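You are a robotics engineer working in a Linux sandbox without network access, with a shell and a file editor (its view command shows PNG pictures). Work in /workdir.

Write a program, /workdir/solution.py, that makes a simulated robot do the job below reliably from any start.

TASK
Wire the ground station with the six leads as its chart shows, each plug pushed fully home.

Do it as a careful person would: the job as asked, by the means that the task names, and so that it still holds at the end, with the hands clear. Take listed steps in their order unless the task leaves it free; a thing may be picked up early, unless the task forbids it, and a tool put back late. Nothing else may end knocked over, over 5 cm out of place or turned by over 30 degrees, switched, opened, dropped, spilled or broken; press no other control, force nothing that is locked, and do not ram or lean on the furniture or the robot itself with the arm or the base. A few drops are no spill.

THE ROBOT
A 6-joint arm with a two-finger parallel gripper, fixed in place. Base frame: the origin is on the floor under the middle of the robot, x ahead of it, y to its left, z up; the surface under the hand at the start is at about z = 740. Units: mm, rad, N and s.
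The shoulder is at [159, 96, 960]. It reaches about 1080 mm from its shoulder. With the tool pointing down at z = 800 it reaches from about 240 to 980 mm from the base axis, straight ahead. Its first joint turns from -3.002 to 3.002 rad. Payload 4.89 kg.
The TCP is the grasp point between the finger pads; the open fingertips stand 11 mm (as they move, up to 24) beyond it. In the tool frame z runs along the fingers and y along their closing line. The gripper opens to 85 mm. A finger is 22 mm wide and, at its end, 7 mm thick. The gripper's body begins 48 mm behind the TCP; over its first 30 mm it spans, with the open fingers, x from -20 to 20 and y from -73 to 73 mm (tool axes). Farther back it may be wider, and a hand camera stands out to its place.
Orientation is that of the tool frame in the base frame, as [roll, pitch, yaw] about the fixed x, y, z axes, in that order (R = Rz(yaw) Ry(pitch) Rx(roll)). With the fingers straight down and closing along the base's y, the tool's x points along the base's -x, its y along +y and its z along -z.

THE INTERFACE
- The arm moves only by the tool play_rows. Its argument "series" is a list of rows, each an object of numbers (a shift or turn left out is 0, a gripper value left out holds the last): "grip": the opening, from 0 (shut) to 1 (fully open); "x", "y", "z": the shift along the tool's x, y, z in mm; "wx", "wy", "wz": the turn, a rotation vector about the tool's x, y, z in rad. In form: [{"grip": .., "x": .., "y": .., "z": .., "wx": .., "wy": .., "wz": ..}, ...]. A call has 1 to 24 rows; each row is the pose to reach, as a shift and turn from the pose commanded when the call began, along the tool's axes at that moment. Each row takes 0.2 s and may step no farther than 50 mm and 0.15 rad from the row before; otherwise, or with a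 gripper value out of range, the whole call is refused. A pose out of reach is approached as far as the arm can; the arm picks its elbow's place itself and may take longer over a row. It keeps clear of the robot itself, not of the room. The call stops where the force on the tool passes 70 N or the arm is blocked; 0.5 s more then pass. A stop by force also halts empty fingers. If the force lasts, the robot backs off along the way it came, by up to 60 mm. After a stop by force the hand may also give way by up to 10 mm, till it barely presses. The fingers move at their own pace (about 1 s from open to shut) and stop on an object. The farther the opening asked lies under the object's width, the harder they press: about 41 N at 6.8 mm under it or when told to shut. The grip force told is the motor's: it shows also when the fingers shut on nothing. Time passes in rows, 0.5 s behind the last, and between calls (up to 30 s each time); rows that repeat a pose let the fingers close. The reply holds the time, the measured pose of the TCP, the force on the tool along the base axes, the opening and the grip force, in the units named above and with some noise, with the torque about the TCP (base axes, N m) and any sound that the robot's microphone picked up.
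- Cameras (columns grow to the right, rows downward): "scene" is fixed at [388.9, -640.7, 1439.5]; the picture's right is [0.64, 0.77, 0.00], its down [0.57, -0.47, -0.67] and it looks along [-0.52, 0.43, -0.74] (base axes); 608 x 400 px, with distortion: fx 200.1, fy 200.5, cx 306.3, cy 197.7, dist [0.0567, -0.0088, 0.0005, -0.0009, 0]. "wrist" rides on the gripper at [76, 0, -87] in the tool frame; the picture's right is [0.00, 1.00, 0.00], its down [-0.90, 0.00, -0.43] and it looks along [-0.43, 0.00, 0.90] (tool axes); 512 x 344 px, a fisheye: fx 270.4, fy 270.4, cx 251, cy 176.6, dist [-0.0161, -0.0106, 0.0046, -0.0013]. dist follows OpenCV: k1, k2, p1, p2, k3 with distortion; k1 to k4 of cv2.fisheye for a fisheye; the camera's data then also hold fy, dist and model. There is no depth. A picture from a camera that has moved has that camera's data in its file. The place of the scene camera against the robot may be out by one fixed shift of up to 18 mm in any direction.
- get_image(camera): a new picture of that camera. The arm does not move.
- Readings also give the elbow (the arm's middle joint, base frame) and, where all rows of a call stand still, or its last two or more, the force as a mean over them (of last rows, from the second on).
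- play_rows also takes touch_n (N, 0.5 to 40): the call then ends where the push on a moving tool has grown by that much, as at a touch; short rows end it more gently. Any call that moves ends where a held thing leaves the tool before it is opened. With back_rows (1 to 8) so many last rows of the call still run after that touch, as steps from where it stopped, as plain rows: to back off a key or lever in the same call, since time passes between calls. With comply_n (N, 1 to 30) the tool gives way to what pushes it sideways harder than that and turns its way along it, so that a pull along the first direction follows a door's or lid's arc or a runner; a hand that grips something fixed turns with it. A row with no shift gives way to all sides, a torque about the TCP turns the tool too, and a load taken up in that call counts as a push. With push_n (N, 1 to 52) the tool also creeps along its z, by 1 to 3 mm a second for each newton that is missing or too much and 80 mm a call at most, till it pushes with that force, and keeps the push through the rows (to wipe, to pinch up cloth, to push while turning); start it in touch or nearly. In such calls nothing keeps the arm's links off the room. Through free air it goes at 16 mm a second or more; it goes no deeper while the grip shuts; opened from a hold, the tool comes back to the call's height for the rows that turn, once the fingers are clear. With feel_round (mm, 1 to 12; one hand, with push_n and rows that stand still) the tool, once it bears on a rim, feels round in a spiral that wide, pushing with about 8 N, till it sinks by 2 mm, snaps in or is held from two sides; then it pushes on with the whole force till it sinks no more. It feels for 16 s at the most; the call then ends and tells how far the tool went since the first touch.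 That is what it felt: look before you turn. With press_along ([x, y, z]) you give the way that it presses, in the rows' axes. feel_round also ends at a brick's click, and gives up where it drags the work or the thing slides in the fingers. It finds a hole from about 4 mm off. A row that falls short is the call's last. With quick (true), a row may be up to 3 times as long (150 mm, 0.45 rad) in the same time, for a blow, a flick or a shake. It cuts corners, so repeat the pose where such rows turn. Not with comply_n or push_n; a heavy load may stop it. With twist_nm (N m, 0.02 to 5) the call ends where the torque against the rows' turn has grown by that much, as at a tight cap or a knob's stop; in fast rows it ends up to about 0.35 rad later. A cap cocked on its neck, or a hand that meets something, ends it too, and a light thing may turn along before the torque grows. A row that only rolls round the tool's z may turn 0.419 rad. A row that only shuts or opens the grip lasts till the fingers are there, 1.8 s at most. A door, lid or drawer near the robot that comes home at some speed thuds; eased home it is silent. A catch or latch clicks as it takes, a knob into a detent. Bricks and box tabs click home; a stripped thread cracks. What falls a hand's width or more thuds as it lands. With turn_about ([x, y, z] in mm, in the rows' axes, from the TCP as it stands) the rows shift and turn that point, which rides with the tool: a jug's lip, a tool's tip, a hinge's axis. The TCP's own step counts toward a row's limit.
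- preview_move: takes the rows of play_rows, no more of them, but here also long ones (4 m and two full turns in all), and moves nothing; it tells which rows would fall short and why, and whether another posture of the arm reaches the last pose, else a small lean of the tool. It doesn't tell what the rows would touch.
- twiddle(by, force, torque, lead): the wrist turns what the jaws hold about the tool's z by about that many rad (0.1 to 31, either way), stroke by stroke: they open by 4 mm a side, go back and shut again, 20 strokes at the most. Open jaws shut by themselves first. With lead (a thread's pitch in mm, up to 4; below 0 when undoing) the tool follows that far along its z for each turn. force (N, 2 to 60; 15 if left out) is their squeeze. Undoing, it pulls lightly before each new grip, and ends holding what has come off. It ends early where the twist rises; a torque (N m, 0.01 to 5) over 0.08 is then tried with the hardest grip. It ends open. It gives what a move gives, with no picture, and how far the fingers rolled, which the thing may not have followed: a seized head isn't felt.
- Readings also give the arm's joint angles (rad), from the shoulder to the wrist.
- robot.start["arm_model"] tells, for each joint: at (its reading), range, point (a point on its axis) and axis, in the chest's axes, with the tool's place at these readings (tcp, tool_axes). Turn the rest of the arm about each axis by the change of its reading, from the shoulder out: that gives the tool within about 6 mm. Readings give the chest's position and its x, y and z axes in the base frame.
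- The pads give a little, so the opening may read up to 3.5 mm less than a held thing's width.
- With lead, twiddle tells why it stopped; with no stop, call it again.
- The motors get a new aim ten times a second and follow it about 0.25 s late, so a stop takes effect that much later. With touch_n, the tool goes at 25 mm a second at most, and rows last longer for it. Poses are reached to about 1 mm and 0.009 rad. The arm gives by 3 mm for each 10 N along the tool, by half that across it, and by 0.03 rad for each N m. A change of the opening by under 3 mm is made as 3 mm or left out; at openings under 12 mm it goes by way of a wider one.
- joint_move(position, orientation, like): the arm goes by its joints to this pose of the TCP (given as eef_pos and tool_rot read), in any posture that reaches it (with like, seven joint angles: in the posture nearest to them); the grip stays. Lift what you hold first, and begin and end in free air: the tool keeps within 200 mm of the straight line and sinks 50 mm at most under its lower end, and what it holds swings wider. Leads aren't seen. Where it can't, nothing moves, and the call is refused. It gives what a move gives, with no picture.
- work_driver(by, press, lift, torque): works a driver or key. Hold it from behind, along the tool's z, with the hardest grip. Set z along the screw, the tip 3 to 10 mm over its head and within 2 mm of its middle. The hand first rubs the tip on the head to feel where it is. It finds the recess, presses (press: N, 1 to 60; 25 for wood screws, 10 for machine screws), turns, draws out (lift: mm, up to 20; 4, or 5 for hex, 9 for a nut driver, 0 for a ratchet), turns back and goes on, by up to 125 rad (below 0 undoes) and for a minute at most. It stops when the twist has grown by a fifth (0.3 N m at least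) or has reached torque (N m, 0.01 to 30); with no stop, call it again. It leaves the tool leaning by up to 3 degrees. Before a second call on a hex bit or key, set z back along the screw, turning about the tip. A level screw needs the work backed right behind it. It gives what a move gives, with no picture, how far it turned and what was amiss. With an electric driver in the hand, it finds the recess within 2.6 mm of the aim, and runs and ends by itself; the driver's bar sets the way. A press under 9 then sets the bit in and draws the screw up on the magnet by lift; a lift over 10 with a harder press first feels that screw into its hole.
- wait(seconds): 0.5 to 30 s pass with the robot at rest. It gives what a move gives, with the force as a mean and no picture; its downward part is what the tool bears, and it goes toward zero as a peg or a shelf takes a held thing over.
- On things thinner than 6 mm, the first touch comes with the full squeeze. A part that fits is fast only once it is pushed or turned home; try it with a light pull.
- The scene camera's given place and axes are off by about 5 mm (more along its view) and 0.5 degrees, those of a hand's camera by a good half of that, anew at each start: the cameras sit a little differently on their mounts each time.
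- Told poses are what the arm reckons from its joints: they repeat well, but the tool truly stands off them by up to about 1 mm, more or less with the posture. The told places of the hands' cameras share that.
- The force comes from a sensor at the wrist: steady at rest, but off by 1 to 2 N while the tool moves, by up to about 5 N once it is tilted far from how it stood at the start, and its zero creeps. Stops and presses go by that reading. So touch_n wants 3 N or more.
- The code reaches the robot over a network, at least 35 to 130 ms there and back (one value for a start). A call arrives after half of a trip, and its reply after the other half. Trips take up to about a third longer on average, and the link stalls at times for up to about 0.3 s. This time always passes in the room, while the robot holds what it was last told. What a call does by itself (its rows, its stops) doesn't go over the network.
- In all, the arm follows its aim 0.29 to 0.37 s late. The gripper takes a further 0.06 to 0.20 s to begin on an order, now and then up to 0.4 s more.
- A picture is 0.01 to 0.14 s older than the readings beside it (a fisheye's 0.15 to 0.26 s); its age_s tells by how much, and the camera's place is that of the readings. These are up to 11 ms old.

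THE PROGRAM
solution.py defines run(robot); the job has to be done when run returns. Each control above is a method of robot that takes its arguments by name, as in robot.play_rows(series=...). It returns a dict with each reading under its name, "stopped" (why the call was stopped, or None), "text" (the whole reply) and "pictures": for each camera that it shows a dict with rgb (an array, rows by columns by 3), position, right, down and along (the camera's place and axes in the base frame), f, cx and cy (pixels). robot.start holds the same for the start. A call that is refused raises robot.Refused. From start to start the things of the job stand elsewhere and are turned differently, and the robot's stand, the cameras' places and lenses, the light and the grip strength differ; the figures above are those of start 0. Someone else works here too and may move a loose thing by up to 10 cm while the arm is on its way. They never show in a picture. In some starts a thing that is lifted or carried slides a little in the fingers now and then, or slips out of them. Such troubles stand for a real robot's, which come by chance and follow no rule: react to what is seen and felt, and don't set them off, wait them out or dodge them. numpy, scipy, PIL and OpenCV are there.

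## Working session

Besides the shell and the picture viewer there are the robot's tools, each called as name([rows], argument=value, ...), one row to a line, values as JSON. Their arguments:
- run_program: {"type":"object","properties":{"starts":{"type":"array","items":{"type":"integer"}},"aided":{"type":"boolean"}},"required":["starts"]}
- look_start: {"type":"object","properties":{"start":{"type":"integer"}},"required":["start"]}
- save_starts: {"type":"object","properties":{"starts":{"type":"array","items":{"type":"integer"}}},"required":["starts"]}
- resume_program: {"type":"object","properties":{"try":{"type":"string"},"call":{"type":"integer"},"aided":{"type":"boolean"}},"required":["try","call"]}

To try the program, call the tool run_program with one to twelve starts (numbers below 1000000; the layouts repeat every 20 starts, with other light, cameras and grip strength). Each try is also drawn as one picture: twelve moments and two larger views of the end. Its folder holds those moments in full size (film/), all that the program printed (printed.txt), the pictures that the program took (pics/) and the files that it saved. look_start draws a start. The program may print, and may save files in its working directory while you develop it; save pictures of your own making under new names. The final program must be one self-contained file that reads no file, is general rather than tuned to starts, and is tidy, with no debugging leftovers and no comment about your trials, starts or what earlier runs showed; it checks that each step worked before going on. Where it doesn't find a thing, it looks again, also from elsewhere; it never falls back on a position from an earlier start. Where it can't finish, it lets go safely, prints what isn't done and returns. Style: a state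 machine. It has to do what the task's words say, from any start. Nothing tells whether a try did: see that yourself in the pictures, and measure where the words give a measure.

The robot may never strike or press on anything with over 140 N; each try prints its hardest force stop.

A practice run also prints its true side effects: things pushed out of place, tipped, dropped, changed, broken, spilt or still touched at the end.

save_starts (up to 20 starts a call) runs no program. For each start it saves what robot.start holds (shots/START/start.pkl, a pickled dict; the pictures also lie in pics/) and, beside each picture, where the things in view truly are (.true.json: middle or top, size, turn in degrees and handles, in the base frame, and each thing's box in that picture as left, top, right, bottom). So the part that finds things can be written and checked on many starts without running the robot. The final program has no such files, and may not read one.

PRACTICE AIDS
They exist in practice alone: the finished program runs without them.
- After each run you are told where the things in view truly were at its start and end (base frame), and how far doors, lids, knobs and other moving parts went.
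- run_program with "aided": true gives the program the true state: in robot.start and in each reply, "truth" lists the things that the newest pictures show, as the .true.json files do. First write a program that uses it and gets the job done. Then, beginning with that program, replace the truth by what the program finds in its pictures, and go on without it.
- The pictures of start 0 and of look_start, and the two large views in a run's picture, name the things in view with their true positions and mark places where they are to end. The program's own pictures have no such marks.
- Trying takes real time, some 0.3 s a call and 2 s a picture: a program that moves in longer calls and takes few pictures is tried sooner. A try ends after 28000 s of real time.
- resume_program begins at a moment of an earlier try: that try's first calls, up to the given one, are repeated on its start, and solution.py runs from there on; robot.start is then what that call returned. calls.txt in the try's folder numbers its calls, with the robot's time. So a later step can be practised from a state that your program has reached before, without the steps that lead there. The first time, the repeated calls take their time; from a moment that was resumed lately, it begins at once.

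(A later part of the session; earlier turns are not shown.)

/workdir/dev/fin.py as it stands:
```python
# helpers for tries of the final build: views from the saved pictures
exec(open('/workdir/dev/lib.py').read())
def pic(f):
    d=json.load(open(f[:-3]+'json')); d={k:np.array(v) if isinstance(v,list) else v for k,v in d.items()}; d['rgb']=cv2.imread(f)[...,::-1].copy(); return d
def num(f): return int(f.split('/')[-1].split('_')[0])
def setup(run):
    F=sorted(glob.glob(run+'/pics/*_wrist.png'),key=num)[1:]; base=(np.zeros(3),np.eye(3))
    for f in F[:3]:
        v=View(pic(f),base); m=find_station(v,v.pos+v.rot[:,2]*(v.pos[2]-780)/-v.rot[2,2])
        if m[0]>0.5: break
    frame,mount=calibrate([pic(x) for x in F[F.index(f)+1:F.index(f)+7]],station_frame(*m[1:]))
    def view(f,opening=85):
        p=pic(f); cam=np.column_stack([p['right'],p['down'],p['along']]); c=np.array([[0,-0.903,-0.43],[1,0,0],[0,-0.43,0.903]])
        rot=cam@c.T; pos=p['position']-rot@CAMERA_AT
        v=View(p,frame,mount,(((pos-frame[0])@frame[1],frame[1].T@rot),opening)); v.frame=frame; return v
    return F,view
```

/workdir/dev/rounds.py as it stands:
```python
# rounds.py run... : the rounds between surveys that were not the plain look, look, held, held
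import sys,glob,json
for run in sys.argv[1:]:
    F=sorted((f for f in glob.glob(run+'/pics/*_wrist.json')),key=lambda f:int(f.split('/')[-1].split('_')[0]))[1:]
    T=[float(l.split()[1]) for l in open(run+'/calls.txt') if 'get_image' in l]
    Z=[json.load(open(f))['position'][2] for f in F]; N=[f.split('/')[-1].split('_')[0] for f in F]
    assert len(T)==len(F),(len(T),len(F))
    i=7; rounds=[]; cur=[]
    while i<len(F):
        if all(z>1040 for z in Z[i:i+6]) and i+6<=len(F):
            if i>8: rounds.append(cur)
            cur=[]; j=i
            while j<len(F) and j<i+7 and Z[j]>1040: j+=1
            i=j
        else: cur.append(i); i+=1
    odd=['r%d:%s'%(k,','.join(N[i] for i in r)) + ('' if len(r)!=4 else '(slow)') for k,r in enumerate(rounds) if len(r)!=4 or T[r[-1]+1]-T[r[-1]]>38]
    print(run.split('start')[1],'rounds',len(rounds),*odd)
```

View /workdir/view/a.png

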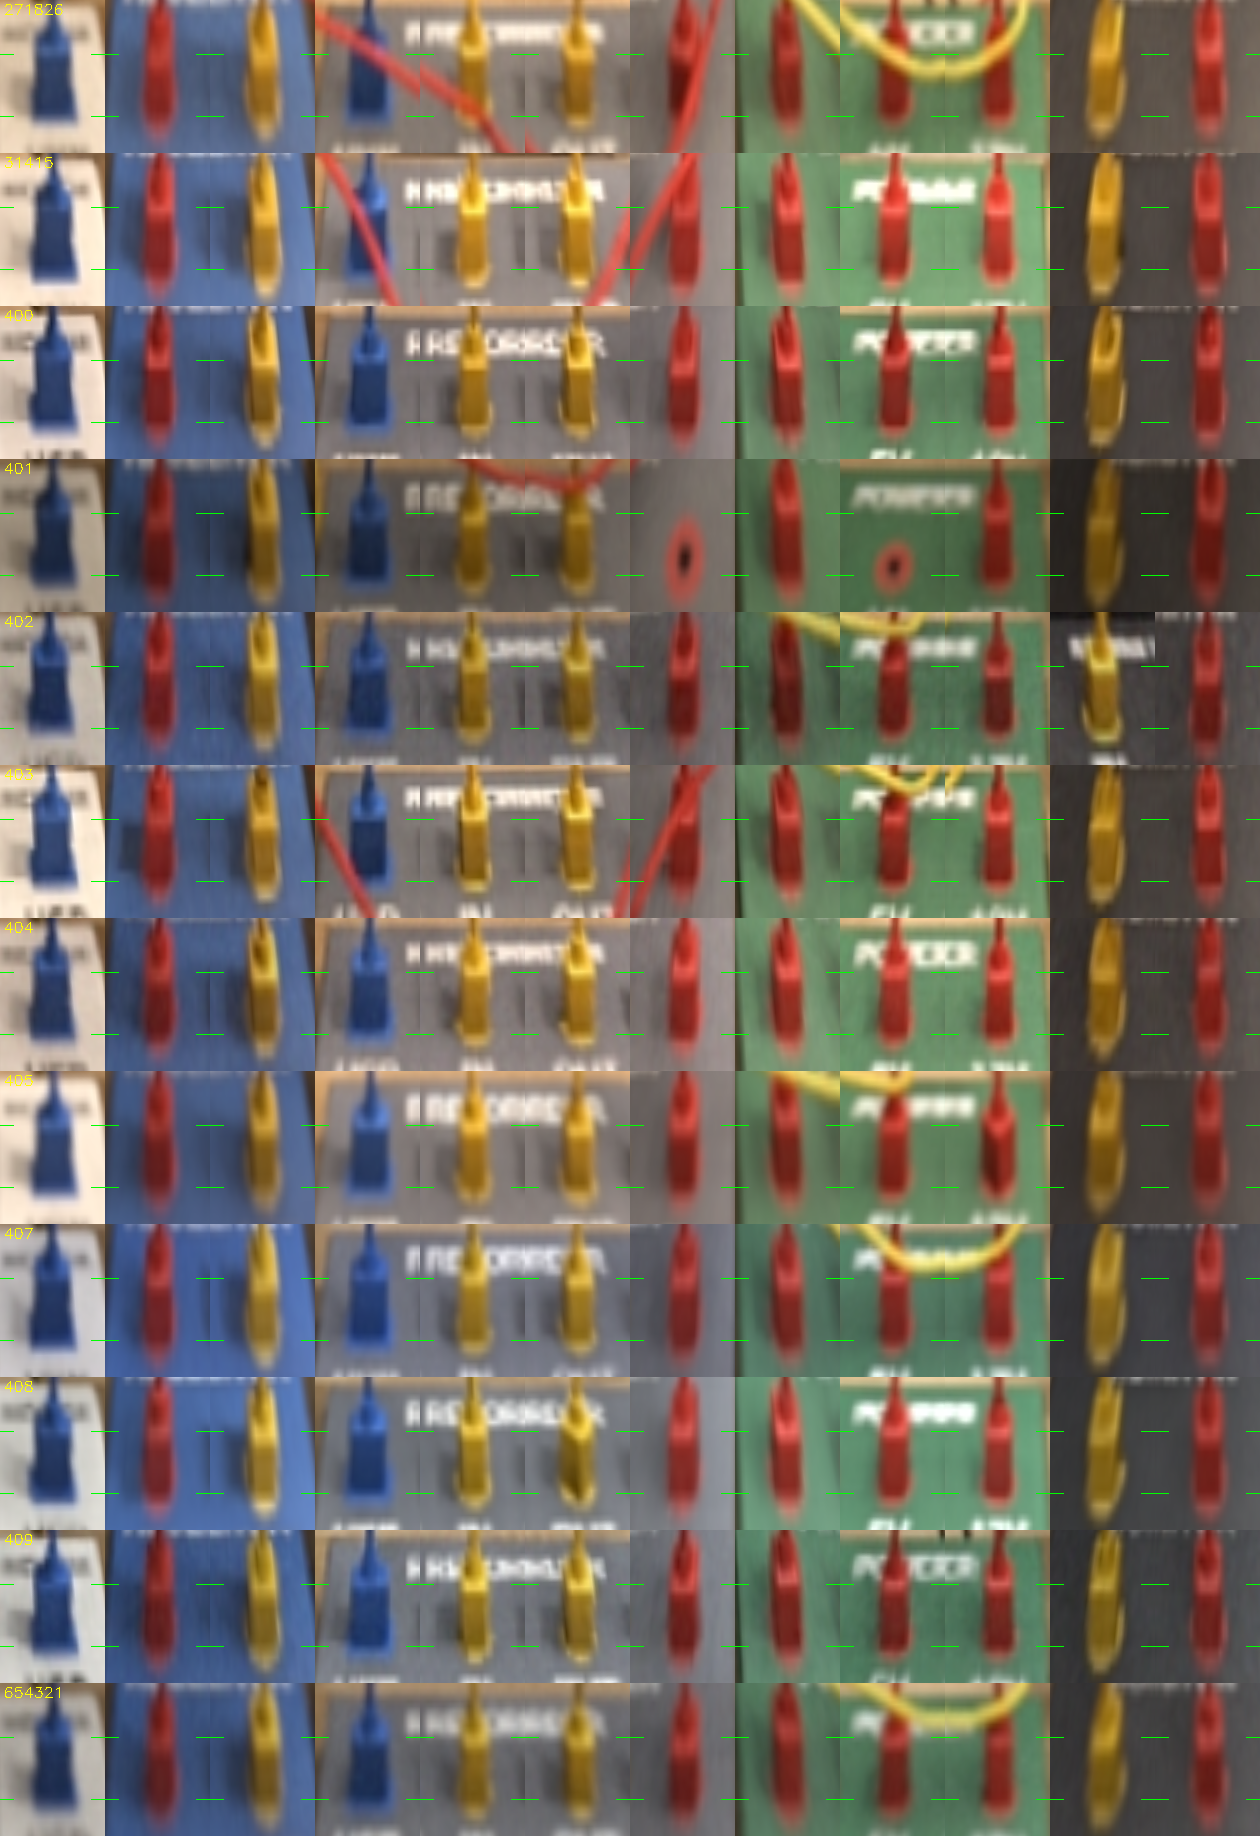

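run_program(starts=[401,500,501,502,503,504,505,506,507,508,509,510])

```text
start 401: the program ran to its end; ended at 1089 s after 725 calls; force stops 0; side effects: none; picture: runs/049_start401/film.png
truly, at the start (base frame, mm): power lead middle [559.0, -223.0, 743.0]; power plug middle [662.0, -277.0, 746.0], turned 51.0 degrees; power plug middle [634.0, -311.0, 746.0], turned 51.0 degrees; power lead middle [354.0, -399.0, 744.0]; power plug middle [421.0, -496.0, 746.0], turned 24.0 degrees; power plug middle [379.0, -510.0, 746.0], turned 26.0 degrees; power lead middle [226.0, -450.0, 743.0]; power plug middle [319.0, -520.0, 746.0], turned 42.0 degrees; power plug middle [287.0, -549.0, 746.0], turned 42.0 degrees; video lead middle [369.0, -353.0, 743.0]; video plug middle [485.0, -379.0, 746.0], turned 67.0 degrees; video plug middle [467.0, -419.0, 746.0], turned 67.0 degrees; video lead middle [208.0, -522.0, 743.0]; video plug middle [287.0, -610.0, 746.0], turned 31.0 degrees; video plug middle [249.0, -633.0, 746.0], turned 31.0 degrees; data lead middle [458.0, -250.0, 742.0]
truly, at the end (base frame, mm): power lead middle [576.0, -517.0, 862.0]; power plug middle [642.0, -394.0, 797.0], turned 45.0 degrees; power plug middle [455.0, -581.0, 797.0], turned -135.0 degrees; power lead middle [512.0, -618.0, 814.0]; power plug middle [498.0, -539.0, 797.0], turned 45.0 degrees; power plug middle [431.0, -605.0, 797.0], turned -135.0 degrees; power lead middle [415.0, -691.0, 817.0]; power plug middle [407.0, -629.0, 797.0], turned -45.0 degrees; power plug middle [327.0, -710.0, 797.0], turned -135.0 degrees; video lead middle [630.0, -493.0, 816.0]; video plug middle [616.0, -420.0, 795.0], turned -45.0 degrees; video plug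 middle [546.0, -491.0, 794.0], turned -135.0 degrees; video lead middle [478.0, -638.0, 847.0]; video plug middle [522.0, -515.0, 795.0], turned -134.0 degrees; data lead middle [647.0, -455.0, 832.0]; data plug middle [693.0, -344.0, 797.0], turned -136.0 degrees
All six leads are plugged in.

start 500: the program ran to its end; ended at 1168 s after 813 calls; force stops 0; side effects: none; picture: runs/049_start500/film.png
truly, at the start (base frame, mm): power lead middle [472.0, -188.0, 743.0]; power plug middle [583.0, -222.0, 746.0], turned 62.0 degrees; power plug middle [562.0, -261.0, 746.0], turned 62.0 degrees; power lead middle [273.0, -443.0, 743.0]; power plug middle [382.0, -473.0, 746.0], turned 70.0 degrees; power plug middle [367.0, -515.0, 746.0], turned 70.0 degrees; power lead middle [175.0, -444.0, 743.0]; power plug middle [284.0, -483.0, 746.0], turned 59.0 degrees; power plug middle [262.0, -521.0, 746.0], turned 59.0 degrees; video lead middle [349.0, -299.0, 743.0]; video plug middle [433.0, -381.0, 746.0], turned 35.0 degrees; video plug middle [397.0, -407.0, 746.0], turned 35.0 degrees; video lead middle [101.0, -528.0, 743.0]; video plug middle [207.0, -581.0, 746.0], turned 53.0 degrees; video plug middle [180.0, -616.0, 746.0], turned 53.0 degrees; data lead middle [424.0, -258.0, 742.0]
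truly, at the end (base frame, mm): power lead middle [528.0, -468.0, 868.0]; power plug middle [606.0, -359.0, 797.0], turned 45.0 degrees; power plug middle [420.0, -546.0, 797.0], turned -135.0 degrees; power lead middle [439.0, -593.0, 809.0]; power plug middle [462.0, -503.0, 797.0], turned -94.0 degrees; power plug middle [395.0, -570.0, 798.0], turned -135.0 degrees; power lead middle [386.0, -658.0, 837.0]; power plug middle [372.0, -594.0, 797.0], turned -44.0 degrees; power plug middle [292.0, -675.0, 797.0], turned -135.0 degrees; video lead middle [599.0, -418.0, 820.0]; video plug middle [581.0, -385.0, 795.0], turned 45.0 degrees; video plug middle [510.0, -455.0, 795.0], turned -134.0 degrees; video lead middle [440.0, -601.0, 856.0]; video plug middle [486.0, -479.0, 795.0], turned -135.0 degrees; data lead middle [607.0, -411.0, 813.0]; data plug middle [657.0, -308.0, 797.0], turned -136.0 degrees
All six leads are plugged in.

start 501: the program ran to its end; ended at 972 s after 706 calls; force stops 0; side effects: none; picture: runs/049_start501/film.png
truly, at the start (base frame, mm): power lead middle [559.0, -223.0, 743.0]; power plug middle [662.0, -277.0, 746.0], turned 51.0 degrees; power plug middle [634.0, -311.0, 746.0], turned 51.0 degrees; power lead middle [354.0, -399.0, 744.0]; power plug middle [421.0, -496.0, 746.0], turned 24.0 degrees; power plug middle [379.0, -510.0, 746.0], turned 26.0 degrees; power lead middle [226.0, -450.0, 743.0]; power plug middle [319.0, -520.0, 746.0], turned 42.0 degrees; power plug middle [287.0, -549.0, 746.0], turned 42.0 degrees; video lead middle [369.0, -353.0, 743.0]; video plug middle [485.0, -379.0, 746.0], turned 67.0 degrees; video plug middle [467.0, -419.0, 746.0], turned 67.0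 degrees; video lead middle [208.0, -522.0, 743.0]; video plug middle [287.0, -610.0, 746.0], turned 31.0 degrees; video plug middle [249.0, -633.0, 746.0], turned 31.0 degrees; data lead middle [458.0, -250.0, 742.0]
truly, at the end (base frame, mm): power lead middle [548.0, -486.0, 864.0]; power plug middle [642.0, -395.0, 797.0], turned 45.0 degrees; power plug middle [455.0, -581.0, 797.0], turned -134.0 degrees; power lead middle [513.0, -618.0, 817.0]; power plug middle [498.0, -539.0, 797.0], turned 45.0 degrees; power plug middle [431.0, -605.0, 797.0], turned -135.0 degrees; power lead middle [416.0, -691.0, 820.0]; power plug middle [407.0, -629.0, 797.0], turned -45.0 degrees; power plug middle [327.0, -710.0, 797.0], turned -135.0 degrees; video lead middle [630.0, -494.0, 816.0]; video plug middle [617.0, -420.0, 795.0], turned -45.0 degrees; video plug middle [546.0, -491.0, 794.0], turned -135.0 degrees; video lead middle [477.0, -637.0, 848.0]; video plug middle [356.0, -680.0, 794.0], turned -135.0 degrees; video plug middle [522.0, -515.0, 795.0], turned -135.0 degrees; data lead middle [647.0, -455.0, 832.0]
All six leads are plugged in.

start 502: the program ran to its end; ended at 1014 s after 716 calls; force stops 0; side effects: none; picture: runs/049_start502/film.png
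truly, at the start (base frame, mm): power lead middle [718.0, -121.0, 743.0]; power plug middle [801.0, -202.0, 746.0], turned 35.0 degrees; power plug middle [765.0, -227.0, 746.0], turned 35.0 degrees; power lead middle [493.0, -434.0, 743.0]; power plug middle [601.0, -477.0, 746.0], turned 58.0 degrees; power plug middle [577.0, -514.0, 746.0], turned 58.0 degrees; power lead middle [350.0, -452.0, 744.0]; power plug middle [465.0, -459.0, 746.0], turned 75.0 degrees; power plug middle [456.0, -494.0, 746.0], turned 79.0 degrees; video lead middle [527.0, -372.0, 743.0]; video plug middle [642.0, -398.0, 746.0], turned 67.0 degrees; video plug middle [625.0, -438.0, 746.0], turned 67.0 degrees; video lead middle [350.0, -502.0, 744.0]; video plug middle [414.0, -599.0, 746.0], turned 23.0 degrees; video plug middle [375.0, -619.0, 746.0], turned 23.0 degrees; data lead middle [632.0, -281.0, 742.0]
truly, at the end (base frame, mm): power lead middle [737.0, -462.0, 872.0]; power plug middle [819.0, -360.0, 797.0], turned 35.0 degrees; power plug middle [632.0, -546.0, 797.0], turned -134.0 degrees; power lead middle [689.0, -582.0, 813.0]; power plug middle [674.0, -503.0, 797.0], turned 45.0 degrees; power plug middle [608.0, -570.0, 797.0], turned -135.0 degrees; power lead middle [593.0, -675.0, 847.0]; power plug middle [584.0, -594.0, 797.0], turned -45.0 degrees; power plug middle [503.0, -675.0, 797.0], turned -135.0 degrees; video lead middle [802.0, -424.0, 825.0]; video plug middle [723.0, -455.0, 795.0], turned -136.0 degrees; video plug middle [793.0, -385.0, 795.0], turned -135.0 degrees; video lead middle [619.0, -587.0, 835.0]; video plug middle [533.0, -645.0, 795.0], turned -135.0 degrees; video plug middle [698.0, -479.0, 795.0], turned -135.0 degrees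; data lead middle [823.0, -416.0, 822.0]
All six leads are plugged in.

start 503: the program ran to its end; ended at 1000 s after 704 calls; force stops 0; side effects: none; picture: runs/049_start503/film.png
truly, at the start (base frame, mm): power lead middle [542.0, -127.0, 743.0]; power plug middle [636.0, -195.0, 746.0], turned 43.0 degrees; power plug middle [604.0, -225.0, 746.0], turned 43.0 degrees; power lead middle [388.0, -398.0, 743.0]; power plug middle [467.0, -482.0, 746.0], turned 32.0 degrees; power plug middle [430.0, -506.0, 746.0], turned 32.0 degrees; power lead middle [248.0, -406.0, 742.0]; power plug middle [347.0, -467.0, 746.0], turned 47.0 degrees; power plug middle [317.0, -499.0, 746.0], turned 47.0 degrees; video lead middle [458.0, -321.0, 743.0]; video plug middle [549.0, -402.0, 746.0], turned 26.0 degrees; video plug middle [509.0, -421.0, 746.0], turned 26.0 degrees; video lead middle [229.0, -552.0, 743.0]; video plug middle [306.0, -641.0, 746.0], turned 30.0 degrees; video plug middle [268.0, -663.0, 746.0], turned 30.0 degrees; data lead middle [442.0, -238.0, 742.0]
truly, at the end (base frame, mm): power lead middle [598.0, -463.0, 863.0]; power plug middle [677.0, -359.0, 797.0], turned -45.0 degrees; power plug middle [491.0, -546.0, 797.0], turned -135.0 degrees; power lead middle [548.0, -583.0, 813.0]; power plug middle [533.0, -503.0, 797.0], turned 45.0 degrees; power plug middle [467.0, -570.0, 797.0], turned -135.0 degrees; power lead middle [455.0, -660.0, 842.0]; power plug middle [443.0, -594.0, 797.0], turned -44.0 degrees; power plug middle [362.0, -675.0, 797.0], turned -135.0 degrees; video lead middle [672.0, -407.0, 825.0]; video plug middle [581.0, -455.0, 794.0], turned -135.0 degrees; video plug middle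 [652.0, -385.0, 795.0], turned -135.0 degrees; video lead middle [480.0, -585.0, 833.0]; video plug middle [392.0, -645.0, 795.0], turned -135.0 degrees; video plug middle [557.0, -480.0, 795.0], turned -136.0 degrees; data lead middle [684.0, -417.0, 830.0]
All six leads are plugged in.

start 504: the program ran to its end; ended at 1072 s after 744 calls; force stops 0; side effects: none; picture: runs/049_start504/film.png
truly, at the start (base frame, mm): power lead middle [477.0, -188.0, 743.0]; power plug middle [582.0, -237.0, 746.0], turned 54.0 degrees; power plug middle [556.0, -273.0, 746.0], turned 54.0 degrees; power lead middle [265.0, -341.0, 743.0]; power plug middle [360.0, -407.0, 746.0], turned 45.0 degrees; power plug middle [329.0, -438.0, 746.0], turned 45.0 degrees; power lead middle [257.0, -412.0, 743.0]; power plug middle [332.0, -504.0, 746.0], turned 14.0 degrees; power plug middle [289.0, -515.0, 746.0], turned 14.0 degrees; video lead middle [315.0, -394.0, 744.0]; video plug middle [415.0, -455.0, 746.0], turned 46.0 degrees; video plug middle [384.0, -486.0, 746.0], turned 46.0 degrees; video lead middle [131.0, -464.0, 743.0]; video plug middle [190.0, -567.0, 746.0], turned 19.0 degrees; video plug middle [148.0, -581.0, 746.0], turned 19.0 degrees; data lead middle [377.0, -327.0, 742.0]
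truly, at the end (base frame, mm): power lead middle [527.0, -468.0, 868.0]; power plug middle [607.0, -360.0, 797.0], turned 45.0 degrees; power plug middle [420.0, -546.0, 797.0], turned -135.0 degrees; power lead middle [480.0, -581.0, 817.0]; power plug middle [462.0, -503.0, 797.0], turned 45.0 degrees; power plug middle [396.0, -570.0, 797.0], turned -136.0 degrees; power lead middle [373.0, -681.0, 852.0]; power plug middle [372.0, -594.0, 797.0], turned -45.0 degrees; power plug middle [291.0, -675.0, 797.0], turned -135.0 degrees; video lead middle [590.0, -427.0, 823.0]; video plug middle [511.0, -455.0, 794.0], turned -135.0 degrees; video plug middle [581.0, -384.0, 795.0], turned -135.0 degrees; video lead middle [401.0, -586.0, 834.0]; video plug middle [321.0, -645.0, 795.0], turned -135.0 degrees; video plug middle [486.0, -479.0, 795.0], turned 135.0 degrees; data lead middle [608.0, -411.0, 809.0]
All six leads are plugged in.

start 505: the program ran to its end; ended at 984 s after 716 calls; force stops 0; side effects: none; picture: runs/049_start505/film.png
truly, at the start (base frame, mm): power lead middle [692.0, -103.0, 738.0]; power plug middle [733.0, -211.0, 746.0], turned 10.0 degrees; power plug middle [689.0, -219.0, 746.0], turned 10.0 degrees; power lead middle [461.0, -381.0, 743.0]; power plug middle [554.0, -451.0, 746.0], turned 42.0 degrees; power plug middle [521.0, -480.0, 746.0], turned 42.0 degrees; power lead middle [383.0, -395.0, 743.0]; power plug middle [459.0, -483.0, 746.0], turned 30.0 degrees; power plug middle [420.0, -504.0, 746.0], turned 30.0 degrees; video lead middle [517.0, -260.0, 744.0]; video plug middle [598.0, -350.0, 746.0], turned 33.0 degrees; video plug middle [557.0, -369.0, 746.0], turned 31.0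 degrees; video lead middle [227.0, -514.0, 743.0]; video plug middle [329.0, -574.0, 746.0], turned 49.0 degrees; video plug middle [300.0, -607.0, 746.0], turned 49.0 degrees; data lead middle [558.0, -265.0, 744.0]
truly, at the end (base frame, mm): power lead middle [677.0, -475.0, 869.0]; power plug middle [748.0, -359.0, 797.0], turned 45.0 degrees; power plug middle [561.0, -546.0, 797.0], turned -134.0 degrees; power lead middle [619.0, -583.0, 814.0]; power plug middle [604.0, -503.0, 797.0], turned 45.0 degrees; power plug middle [538.0, -570.0, 797.0], turned -135.0 degrees; power lead middle [526.0, -659.0, 839.0]; power plug middle [513.0, -594.0, 797.0], turned -44.0 degrees; power plug middle [433.0, -674.0, 797.0], turned -136.0 degrees; video lead middle [737.0, -424.0, 809.0]; video plug middle [722.0, -384.0, 795.0], turned -45.0 degrees; video plug middle [652.0, -455.0, 795.0], turned -135.0 degrees; video lead middle [551.0, -585.0, 832.0]; video plug middle [462.0, -645.0, 795.0], turned -135.0 degrees; video plug middle [628.0, -480.0, 795.0], turned -135.0 degrees; data lead middle [757.0, -396.0, 824.0]
All six leads are plugged in.

start 506: the program ran to its end; ended at 1025 s after 707 calls; force stops 0; side effects: none; picture: runs/049_start506/film.png
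truly, at the start (base frame, mm): power lead middle [630.0, -160.0, 743.0]; power plug middle [730.0, -218.0, 746.0], turned 49.0 degrees; power plug middle [702.0, -251.0, 746.0], turned 49.0 degrees; power lead middle [412.0, -429.0, 743.0]; power plug middle [527.0, -446.0, 746.0], turned 71.0 degrees; power plug middle [513.0, -488.0, 746.0], turned 70.0 degrees; power lead middle [388.0, -448.0, 745.0]; power plug middle [474.0, -525.0, 746.0], turned 40.0 degrees; power plug middle [439.0, -552.0, 746.0], turned 38.0 degrees; video lead middle [505.0, -278.0, 744.0]; video plug middle [597.0, -353.0, 746.0], turned 41.0 degrees; video plug middle [563.0, -380.0, 746.0], turned 39.0 degrees; video lead middle [274.0, -476.0, 743.0]; video plug middle [364.0, -553.0, 746.0], turned 39.0 degrees; video plug middle [330.0, -580.0, 746.0], turned 39.0 degrees; data lead middle [519.0, -216.0, 743.0]
truly, at the end (base frame, mm): power lead middle [670.0, -461.0, 870.0]; power plug middle [748.0, -359.0, 797.0], turned 45.0 degrees; power plug middle [562.0, -546.0, 797.0], turned -135.0 degrees; power lead middle [615.0, -588.0, 818.0]; power plug middle [604.0, -503.0, 797.0], turned -45.0 degrees; power plug middle [538.0, -570.0, 797.0], turned 45.0 degrees; power lead middle [533.0, -647.0, 824.0]; power plug middle [514.0, -594.0, 797.0], turned 46.0 degrees; power plug middle [433.0, -675.0, 797.0], turned -135.0 degrees; video lead middle [739.0, -412.0, 825.0]; video plug middle [652.0, -455.0, 795.0], turned -135.0 degrees; video plug middle [722.0, -384.0, 795.0], turned -135.0 degrees; video lead middle [540.0, -592.0, 842.0]; video plug middle [462.0, -645.0, 794.0], turned -135.0 degrees; video plug middle [628.0, -479.0, 795.0], turned 135.0 degrees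; data lead middle [755.0, -417.0, 830.0]
All six leads are plugged in.

start 507: the program ran to its end; ended at 981 s after 706 calls; force stops 0; side effects: none; picture: runs/049_start507/film.png
truly, at the start (base frame, mm): power lead middle [546.0, -300.0, 743.0]; power plug middle [656.0, -340.0, 746.0], turned 59.0 degrees; power plug middle [633.0, -377.0, 746.0], turned 59.0 degrees; power lead middle [389.0, -468.0, 743.0]; power plug middle [451.0, -566.0, 746.0], turned 21.0 degrees; power plug middle [409.0, -581.0, 746.0], turned 22.0 degrees; power lead middle [241.0, -518.0, 743.0]; power plug middle [329.0, -594.0, 746.0], turned 38.0 degrees; power plug middle [294.0, -621.0, 746.0], turned 38.0 degrees; video lead middle [386.0, -398.0, 744.0]; video plug middle [481.0, -454.0, 746.0], turned 39.0 degrees; video plug middle [458.0, -502.0, 746.0], turned 45.0 degrees; video lead middle [118.0, -586.0, 742.0]; video plug middle [215.0, -654.0, 746.0], turned 44.0 degrees; video plug middle [183.0, -685.0, 746.0], turned 44.0 degrees; data lead middle [461.0, -370.0, 742.0]
truly, at the end (base frame, mm): power lead middle [565.0, -577.0, 868.0]; power plug middle [642.0, -466.0, 797.0], turned 45.0 degrees; power plug middle [455.0, -652.0, 797.0], turned -136.0 degrees; power lead middle [513.0, -688.0, 814.0]; power plug middle [498.0, -610.0, 797.0], turned 45.0 degrees; power plug middle [431.0, -676.0, 797.0], turned -135.0 degrees; power lead middle [421.0, -765.0, 843.0]; power plug middle [407.0, -700.0, 797.0], turned -45.0 degrees; power plug middle [327.0, -781.0, 797.0], turned -135.0 degrees; video lead middle [630.0, -565.0, 816.0]; video plug middle [616.0, -491.0, 794.0], turned -44.0 degrees; video plug middle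 [546.0, -562.0, 795.0], turned -135.0 degrees; video lead middle [477.0, -708.0, 850.0]; video plug middle [356.0, -751.0, 795.0], turned -135.0 degrees; video plug middle [521.0, -585.0, 795.0], turned -134.0 degrees; data lead middle [647.0, -526.0, 832.0]
All six leads are plugged in.

start 508: the program ran to its end; ended at 983 s after 701 calls; force stops 0; side effects: none; picture: runs/049_start508/film.png
truly, at the start (base frame, mm): power lead middle [513.0, -232.0, 743.0]; power plug middle [602.0, -307.0, 746.0], turned 39.0 degrees; power plug middle [567.0, -334.0, 746.0], turned 39.0 degrees; power lead middle [275.0, -435.0, 743.0]; power plug middle [367.0, -506.0, 746.0], turned 41.0 degrees; power plug middle [333.0, -535.0, 746.0], turned 41.0 degrees; power lead middle [197.0, -533.0, 743.0]; power plug middle [305.0, -576.0, 746.0], turned 57.0 degrees; power plug middle [281.0, -613.0, 746.0], turned 57.0 degrees; video lead middle [379.0, -399.0, 743.0]; video plug middle [481.0, -459.0, 746.0], turned 49.0 degrees; video plug middle [452.0, -492.0, 746.0], turned 49.0 degrees; video lead middle [140.0, -565.0, 744.0]; video plug middle [204.0, -665.0, 746.0], turned 21.0 degrees; video plug middle [163.0, -681.0, 746.0], turned 21.0 degrees; data lead middle [370.0, -319.0, 742.0]
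truly, at the end (base frame, mm): power lead middle [513.0, -520.0, 870.0]; power plug middle [607.0, -430.0, 797.0], turned 45.0 degrees; power plug middle [420.0, -617.0, 797.0], turned -135.0 degrees; power lead middle [477.0, -654.0, 815.0]; power plug middle [462.0, -574.0, 797.0], turned 45.0 degrees; power plug middle [396.0, -641.0, 797.0], turned -135.0 degrees; power lead middle [381.0, -746.0, 849.0]; power plug middle [372.0, -665.0, 797.0], turned -45.0 degrees; power plug middle [291.0, -745.0, 797.0], turned -135.0 degrees; video lead middle [581.0, -518.0, 809.0]; video plug middle [581.0, -455.0, 795.0], turned -44.0 degrees; video plug middle [511.0, -526.0, 795.0], turned -135.0 degrees; video lead middle [383.0, -662.0, 850.0]; video plug middle [321.0, -715.0, 795.0], turned -136.0 degrees; video plug middle [486.0, -550.0, 795.0], turned -135.0 degrees; data lead middle [609.0, -484.0, 812.0]
All six leads are plugged in.

start 509: the program ran to its end; ended at 1046 s after 746 calls; force stops 0; side effects: none; picture: runs/049_start509/film.png
truly, at the start (base frame, mm): power lead middle [604.0, -92.0, 743.0]; power plug middle [716.0, -122.0, 746.0], turned 64.0 degrees; power plug middle [697.0, -161.0, 746.0], turned 64.0 degrees; power lead middle [379.0, -269.0, 743.0]; power plug middle [485.0, -316.0, 746.0], turned 55.0 degrees; power plug middle [460.0, -352.0, 746.0], turned 55.0 degrees; power lead middle [292.0, -322.0, 743.0]; power plug middle [385.0, -392.0, 746.0], turned 42.0 degrees; power plug middle [353.0, -421.0, 746.0], turned 42.0 degrees; video lead middle [440.0, -195.0, 743.0]; video plug middle [553.0, -231.0, 746.0], turned 62.0 degrees; video plug middle [532.0, -269.0, 746.0], turned 62.0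 degrees; video lead middle [302.0, -411.0, 743.0]; video plug middle [384.0, -499.0, 746.0], turned 23.0 degrees; video plug middle [343.0, -516.0, 746.0], turned 23.0 degrees; data lead middle [505.0, -140.0, 742.0]
truly, at the end (base frame, mm): power lead middle [631.0, -360.0, 868.0]; power plug middle [713.0, -253.0, 797.0], turned 45.0 degrees; power plug middle [526.0, -440.0, 797.0], turned -136.0 degrees; power lead middle [584.0, -477.0, 817.0]; power plug middle [568.0, -397.0, 797.0], turned 45.0 degrees; power plug middle [502.0, -464.0, 797.0], turned -135.0 degrees; power lead middle [485.0, -532.0, 805.0]; power plug middle [478.0, -488.0, 797.0], turned 45.0 degrees; power plug middle [397.0, -568.0, 797.0], turned -136.0 degrees; video lead middle [712.0, -335.0, 828.0]; video plug middle [687.0, -278.0, 795.0], turned 44.0 degrees; video plug middle [617.0, -349.0, 794.0], turned -135.0 degrees; video lead middle [544.0, -493.0, 847.0]; video plug middle [593.0, -374.0, 795.0], turned -45.0 degrees; video plug middle [427.0, -539.0, 795.0], turned -135.0 degrees; data lead middle [722.0, -302.0, 824.0]
All six leads are plugged in.

start 510: the program ran to its end; ended at 1011 s after 712 calls; force stops 0; side effects: none; picture: runs/049_start510/film.png
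truly, at the start (base frame, mm): power lead middle [641.0, -134.0, 743.0]; power plug middle [719.0, -220.0, 746.0], turned 31.0 degrees; power plug middle [682.0, -243.0, 746.0], turned 31.0 degrees; power lead middle [350.0, -352.0, 744.0]; power plug middle [457.0, -398.0, 746.0], turned 57.0 degrees; power plug middle [432.0, -434.0, 746.0], turned 53.0 degrees; power lead middle [319.0, -359.0, 743.0]; power plug middle [387.0, -452.0, 746.0], turned 25.0 degrees; power plug middle [346.0, -473.0, 746.0], turned 24.0 degrees; video lead middle [471.0, -267.0, 743.0]; video plug middle [552.0, -353.0, 746.0], turned 32.0 degrees; video plug middle [514.0, -377.0, 746.0], turned 32.0 degrees; video lead middle [239.0, -536.0, 743.0]; video plug middle [330.0, -611.0, 746.0], turned 40.0 degrees; video plug middle [296.0, -639.0, 746.0], turned 40.0 degrees; data lead middle [525.0, -150.0, 742.0]
truly, at the end (base frame, mm): power lead middle [604.0, -415.0, 820.0]; power plug middle [712.0, -325.0, 797.0], turned -46.0 degrees; power plug middle [526.0, -511.0, 797.0], turned -135.0 degrees; power lead middle [574.0, -553.0, 814.0]; power plug middle [568.0, -468.0, 797.0], turned -44.0 degrees; power plug middle [502.0, -535.0, 797.0], turned -134.0 degrees; power lead middle [496.0, -612.0, 820.0]; power plug middle [478.0, -559.0, 797.0], turned 44.0 degrees; power plug middle [398.0, -640.0, 797.0], turned -135.0 degrees; video lead middle [704.0, -376.0, 824.0]; video plug middle [617.0, -420.0, 795.0], turned -134.0 degrees; video plug middle [687.0, -349.0, 795.0], turned -134.0 degrees; video lead middle [508.0, -550.0, 834.0]; video plug middle [592.0, -444.0, 795.0], turned 136.0 degrees; data lead middle [717.0, -380.0, 821.0]; data plug middle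 [763.0, -273.0, 797.0], turned -135.0 degrees
All six leads are plugged in.
```

```bash
cd /workdir && python3 dev/rounds.py runs/049_* ; python3 dev/endcheck.py runs/049_*; ls runs/049_start500 | head -20; ls runs/049_start500/film | head -30
```

```text
401 rounds 13 r3:
500 rounds 13 r1:126,129,136 r2:169,172,179,183(slow) r3:267,270,277,285,298 r11:747,751,757,764(slow)
501 rounds 12
502 rounds 12
503 rounds 12
504 rounds 12 r0:062,065,073,081(slow) r1:155,158,165,170(slow)
505 rounds 12
506 rounds 12
507 rounds 12
508 rounds 12
509 rounds 12 r2:188,191,198,206(slow)
510 rounds 12
calls.txt
film
film.png
pics
printed.txt
solution.py
00_0s.png
01_39s.png
02_83s.png
03_132s.png
04_196s.png
05_275s.png
06_423s.png
07_582s.png
08_766s.png
09_896s.png
10_1050s.png
11_1168s.png
```

View /workdir/view/a.png

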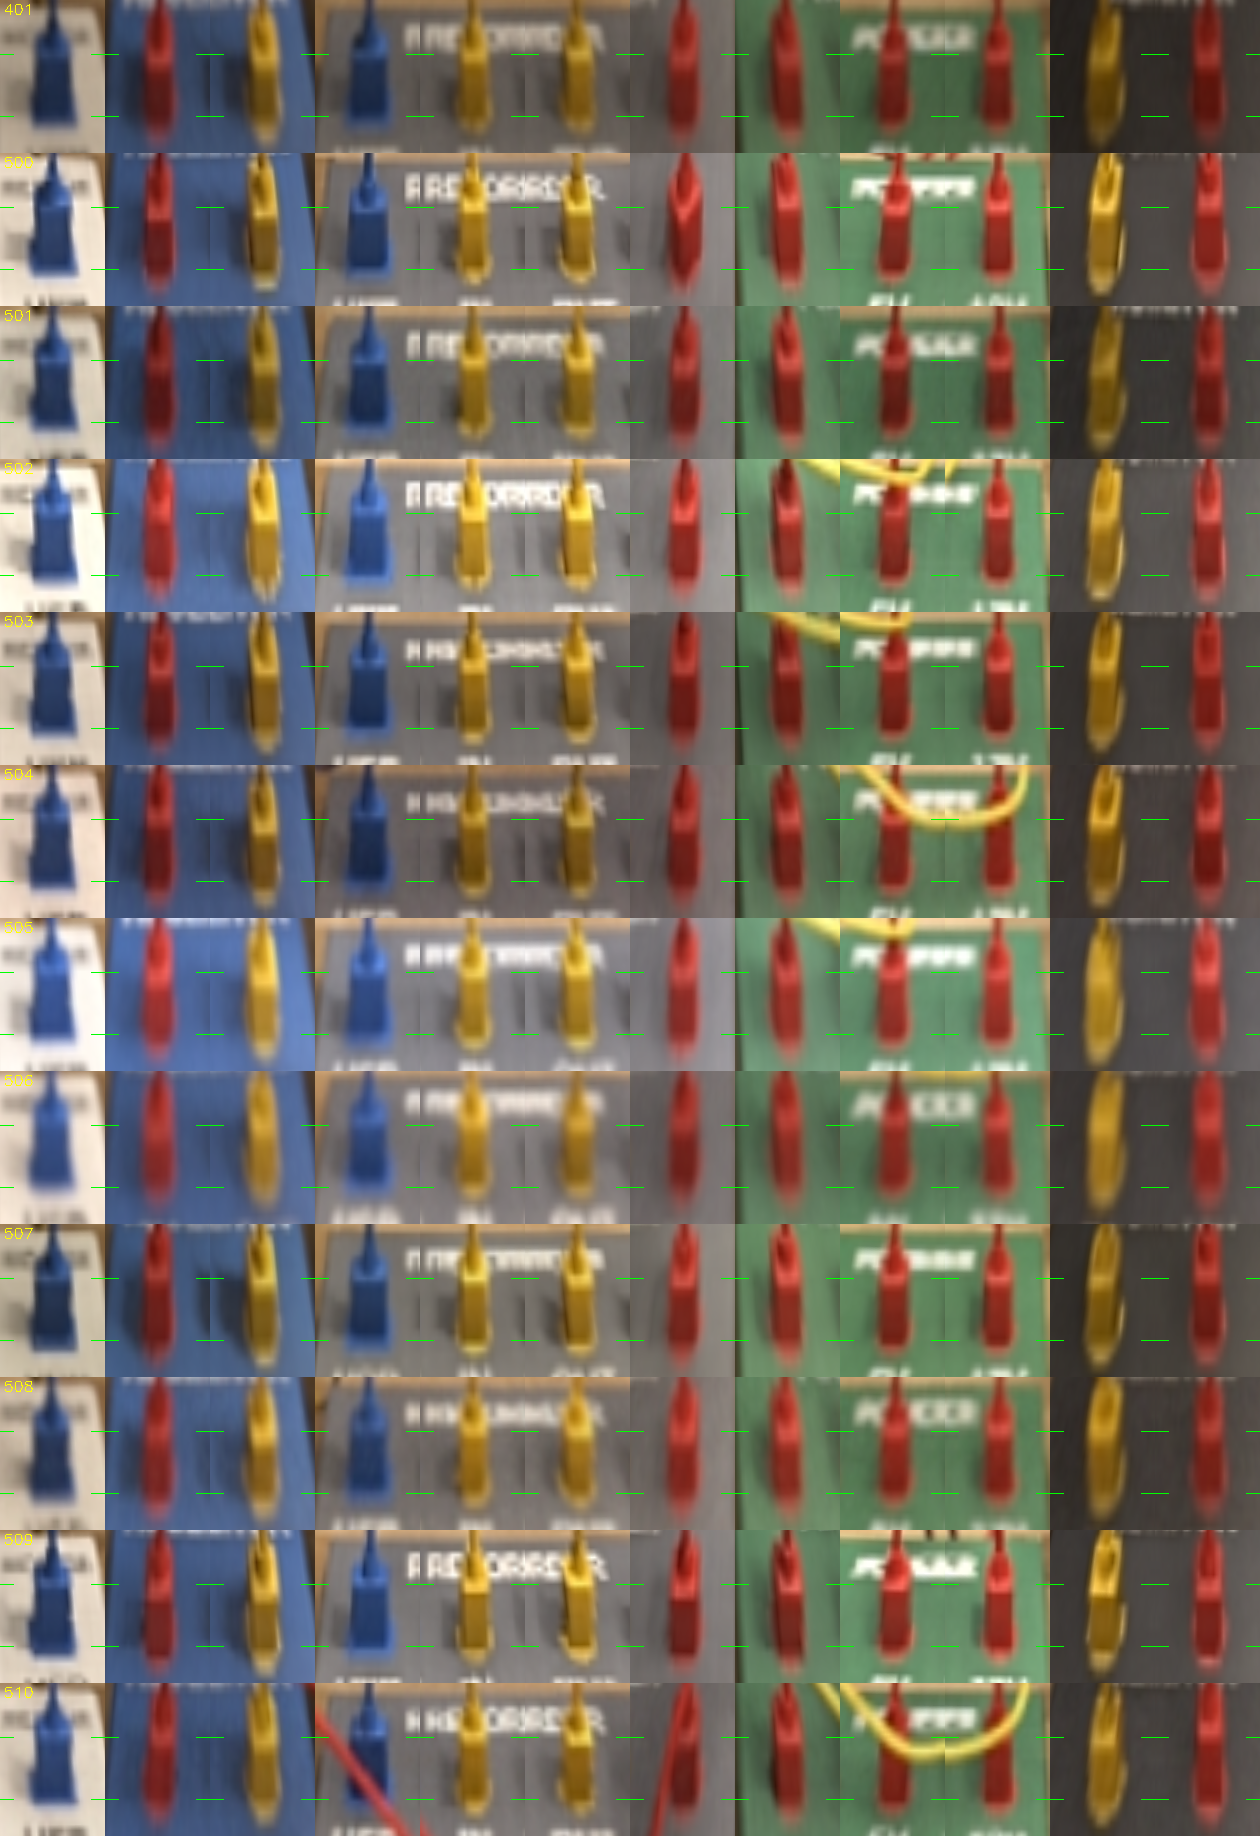

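```bash
cd /workdir && cat dev/rounds.py; cat dev/ftop.py | head -40; sed -n '120,200p' runs/049_start500/calls.txt | cut -c1-200
```

```text
# rounds.py run... : the rounds between surveys that were not the plain look, look, held, held
import sys,glob,json
for run in sys.argv[1:]:
    F=sorted((f for f in glob.glob(run+'/pics/*_wrist.json')),key=lambda f:int(f.split('/')[-1].split('_')[0]))[1:]
    T=[float(l.split()[1]) for l in open(run+'/calls.txt') if 'get_image' in l]
    Z=[json.load(open(f))['position'][2] for f in F]; N=[f.split('/')[-1].split('_')[0] for f in F]
    assert len(T)==len(F),(len(T),len(F))
    i=7; rounds=[]; cur=[]
    while i<len(F):
        if all(z>1040 for z in Z[i:i+6]) and i+6<=len(F):
            if i>8: rounds.append(cur)
            cur=[]; j=i
            while j<len(F) and j<i+7 and Z[j]>1040: j+=1
            i=j
        else: cur.append(i); i+=1
    odd=['r%d:%s'%(k,','.join(N[i] for i in r)) + ('' if len(r)!=4 else '(slow)') for k,r in enumerate(rounds) if len(r)!=4 or T[r[-1]+1]-T[r[-1]]>38]
    print(run.split('start')[1],'rounds',len(rounds),*odd)
# ftop.py run k... : top view of the k-th surveys of a try of the final build
exec(open('/workdir/dev/fin.py').read())
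def surveys(F):
    Z=[json.load(open(f[:-3]+'json'))['position'][2] for f in F]; i=7; out=[]
    while i<len(F):
        if all(z>1040 for z in Z[i:i+6]) and i+6<=len(F):
            j=i
            while j<len(F) and j<i+7 and Z[j]>1040: j+=1
            out.append(F[i:j]); i=j
        else: i+=1
    return out
def mosaic(V,c=1.6):
    P=grid(np.array([0,0,3.]),X,Y,np.arange(90,-400,-c),np.arange(140,-760,-c)); acc=0; w=0
    for v in V:
        colours(v); k=v.sample(v.open,P)*(np.linalg.norm(P-v.pos,axis=-1)/400)**-14; acc=acc+v.sample(v.rgb.astype(np.float32),P)*k[...,None]; w=w+k
    return (acc/(w[...,None]+1e-12))[...,::-1].astype(np.uint8).copy()
if __name__=='__main__' and 'ftop' in sys.argv[0]:
    ims=[]
    for a in sys.argv[1:]:
        if not a.isdigit(): F,view=setup(a); S=surveys(F); run=a; continue
        im=mosaic([view(f) for f in S[int(a)]]); cv2.putText(im,run.split('start')[1]+' '+a,(3,14),0,0.5,(0,255,255),1); ims.append(im)
    while len(ims)%3: ims.append(ims[0]*0)
    cv2.imwrite('view/a.png',np.vstack([np.hstack(ims[i:i+3]) for i in range(0,len(ims),3)]))
120 179.2 s preview_move
121 182.4 s play_rows
122 182.4 s get_image
123 182.5 s preview_move
124 184.7 s play_rows
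125 184.7 s get_image
126 184.8 s preview_move
127 187.0 s play_rows
128 187.0 s get_image
129 187.1 s preview_move
130 189.3 s play_rows
131 189.3 s get_image
132 189.4 s preview_move
133 191.6 s play_rows
134 191.6 s get_image
135 191.7 s preview_move
136 193.8 s play_rows
137 193.9 s get_image
138 194.0 s preview_move
139 196.1 s play_rows
140 196.2 s get_image
141 205.1 s preview_move
142 205.2 s preview_move
143 209.9 s play_rows
144 210.0 s get_image
145 210.1 s preview_move
146 211.4 s play_rows
147 211.5 s get_image
148 215.2 s play_rows
149 217.5 s play_rows
150 218.7 s play_rows
151 220.2 s play_rows
152 221.9 s play_rows
153 222.0 s get_image
154 222.1 s preview_move
155 226.9 s play_rows
156 229.0 s play_rows
157 229.1 s get_image
158 230.4 s play_rows
159 231.6 s play_rows
160 232.7 s play_rows
161 233.8 s play_rows
162 235.2 s play_rows
163 236.5 s play_rows
164 237.7 s play_rows
165 238.8 s play_rows
166 240.0 s play_rows
167 241.1 s play_rows
168 242.3 s play_rows
169 243.4 s play_rows
170 245.0 s play_rows
171 246.1 s play_rows
172 247.2 s play_rows
173 248.4 s play_rows
174 249.5 s play_rows
175 250.7 s play_rows
176 252.0 s play_rows
177 253.2 s play_rows
178 254.3 s play_rows
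179 255.4 s play_rows
180 256.6 s play_rows
181 257.7 s play_rows
182 259.1 s play_rows
183 260.4 s play_rows
184 261.6 s play_rows
185 262.7 s play_rows
186 263.8 s play_rows
187 265.0 s play_rows
188 266.1 s play_rows
189 267.4 s play_rows
190 269.0 s play_rows
191 270.1 s play_rows
192 271.3 s play_rows
193 272.4 s play_rows
194 273.6 s play_rows
195 274.7 s play_rows
196 275.8 s play_rows
197 277.0 s play_rows
198 280.5 s play_rows
199 281.7 s play_rows
200 285.2 s play_rows
```

```bash
cd /workdir && python3 - <<'E'
import cv2,numpy as np
R='runs/049_start500/pics/'
import os
N=['126','129','136','179','183','267','270','277','285','298','757','764']
ims=[]
for n in N:
    im=cv2.imread(R+n+'_wrist.png'); cv2.putText(im,n,(3,20),0,0.7,(0,255,255),2); ims.append(im)
cv2.imwrite('view/b.png',np.vstack([np.hstack(ims[i:i+3]) for i in range(0,12,3)]))
E
python3 - <<'E'
L=[l.split() for l in open('/workdir/runs/049_start500/calls.txt')]
# run lengths of play_rows between pictures
k=0; last=None
for l in L:
    if l[3]=='get_image':
        if k>16: print('picture at call',l[0],'t',l[1],'after',k,'moves')
        k=0
    elif l[3]=='play_rows': k+=1
E
```

```text
picture at call 209 t 299.8 after 50 moves
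picture at call 288 t 418.3 after 24 moves
picture at call 508 t 742.4 after 17 moves
picture at call 562 t 815.0 after 17 moves
picture at call 742 t 1082.8 after 30 moves
```

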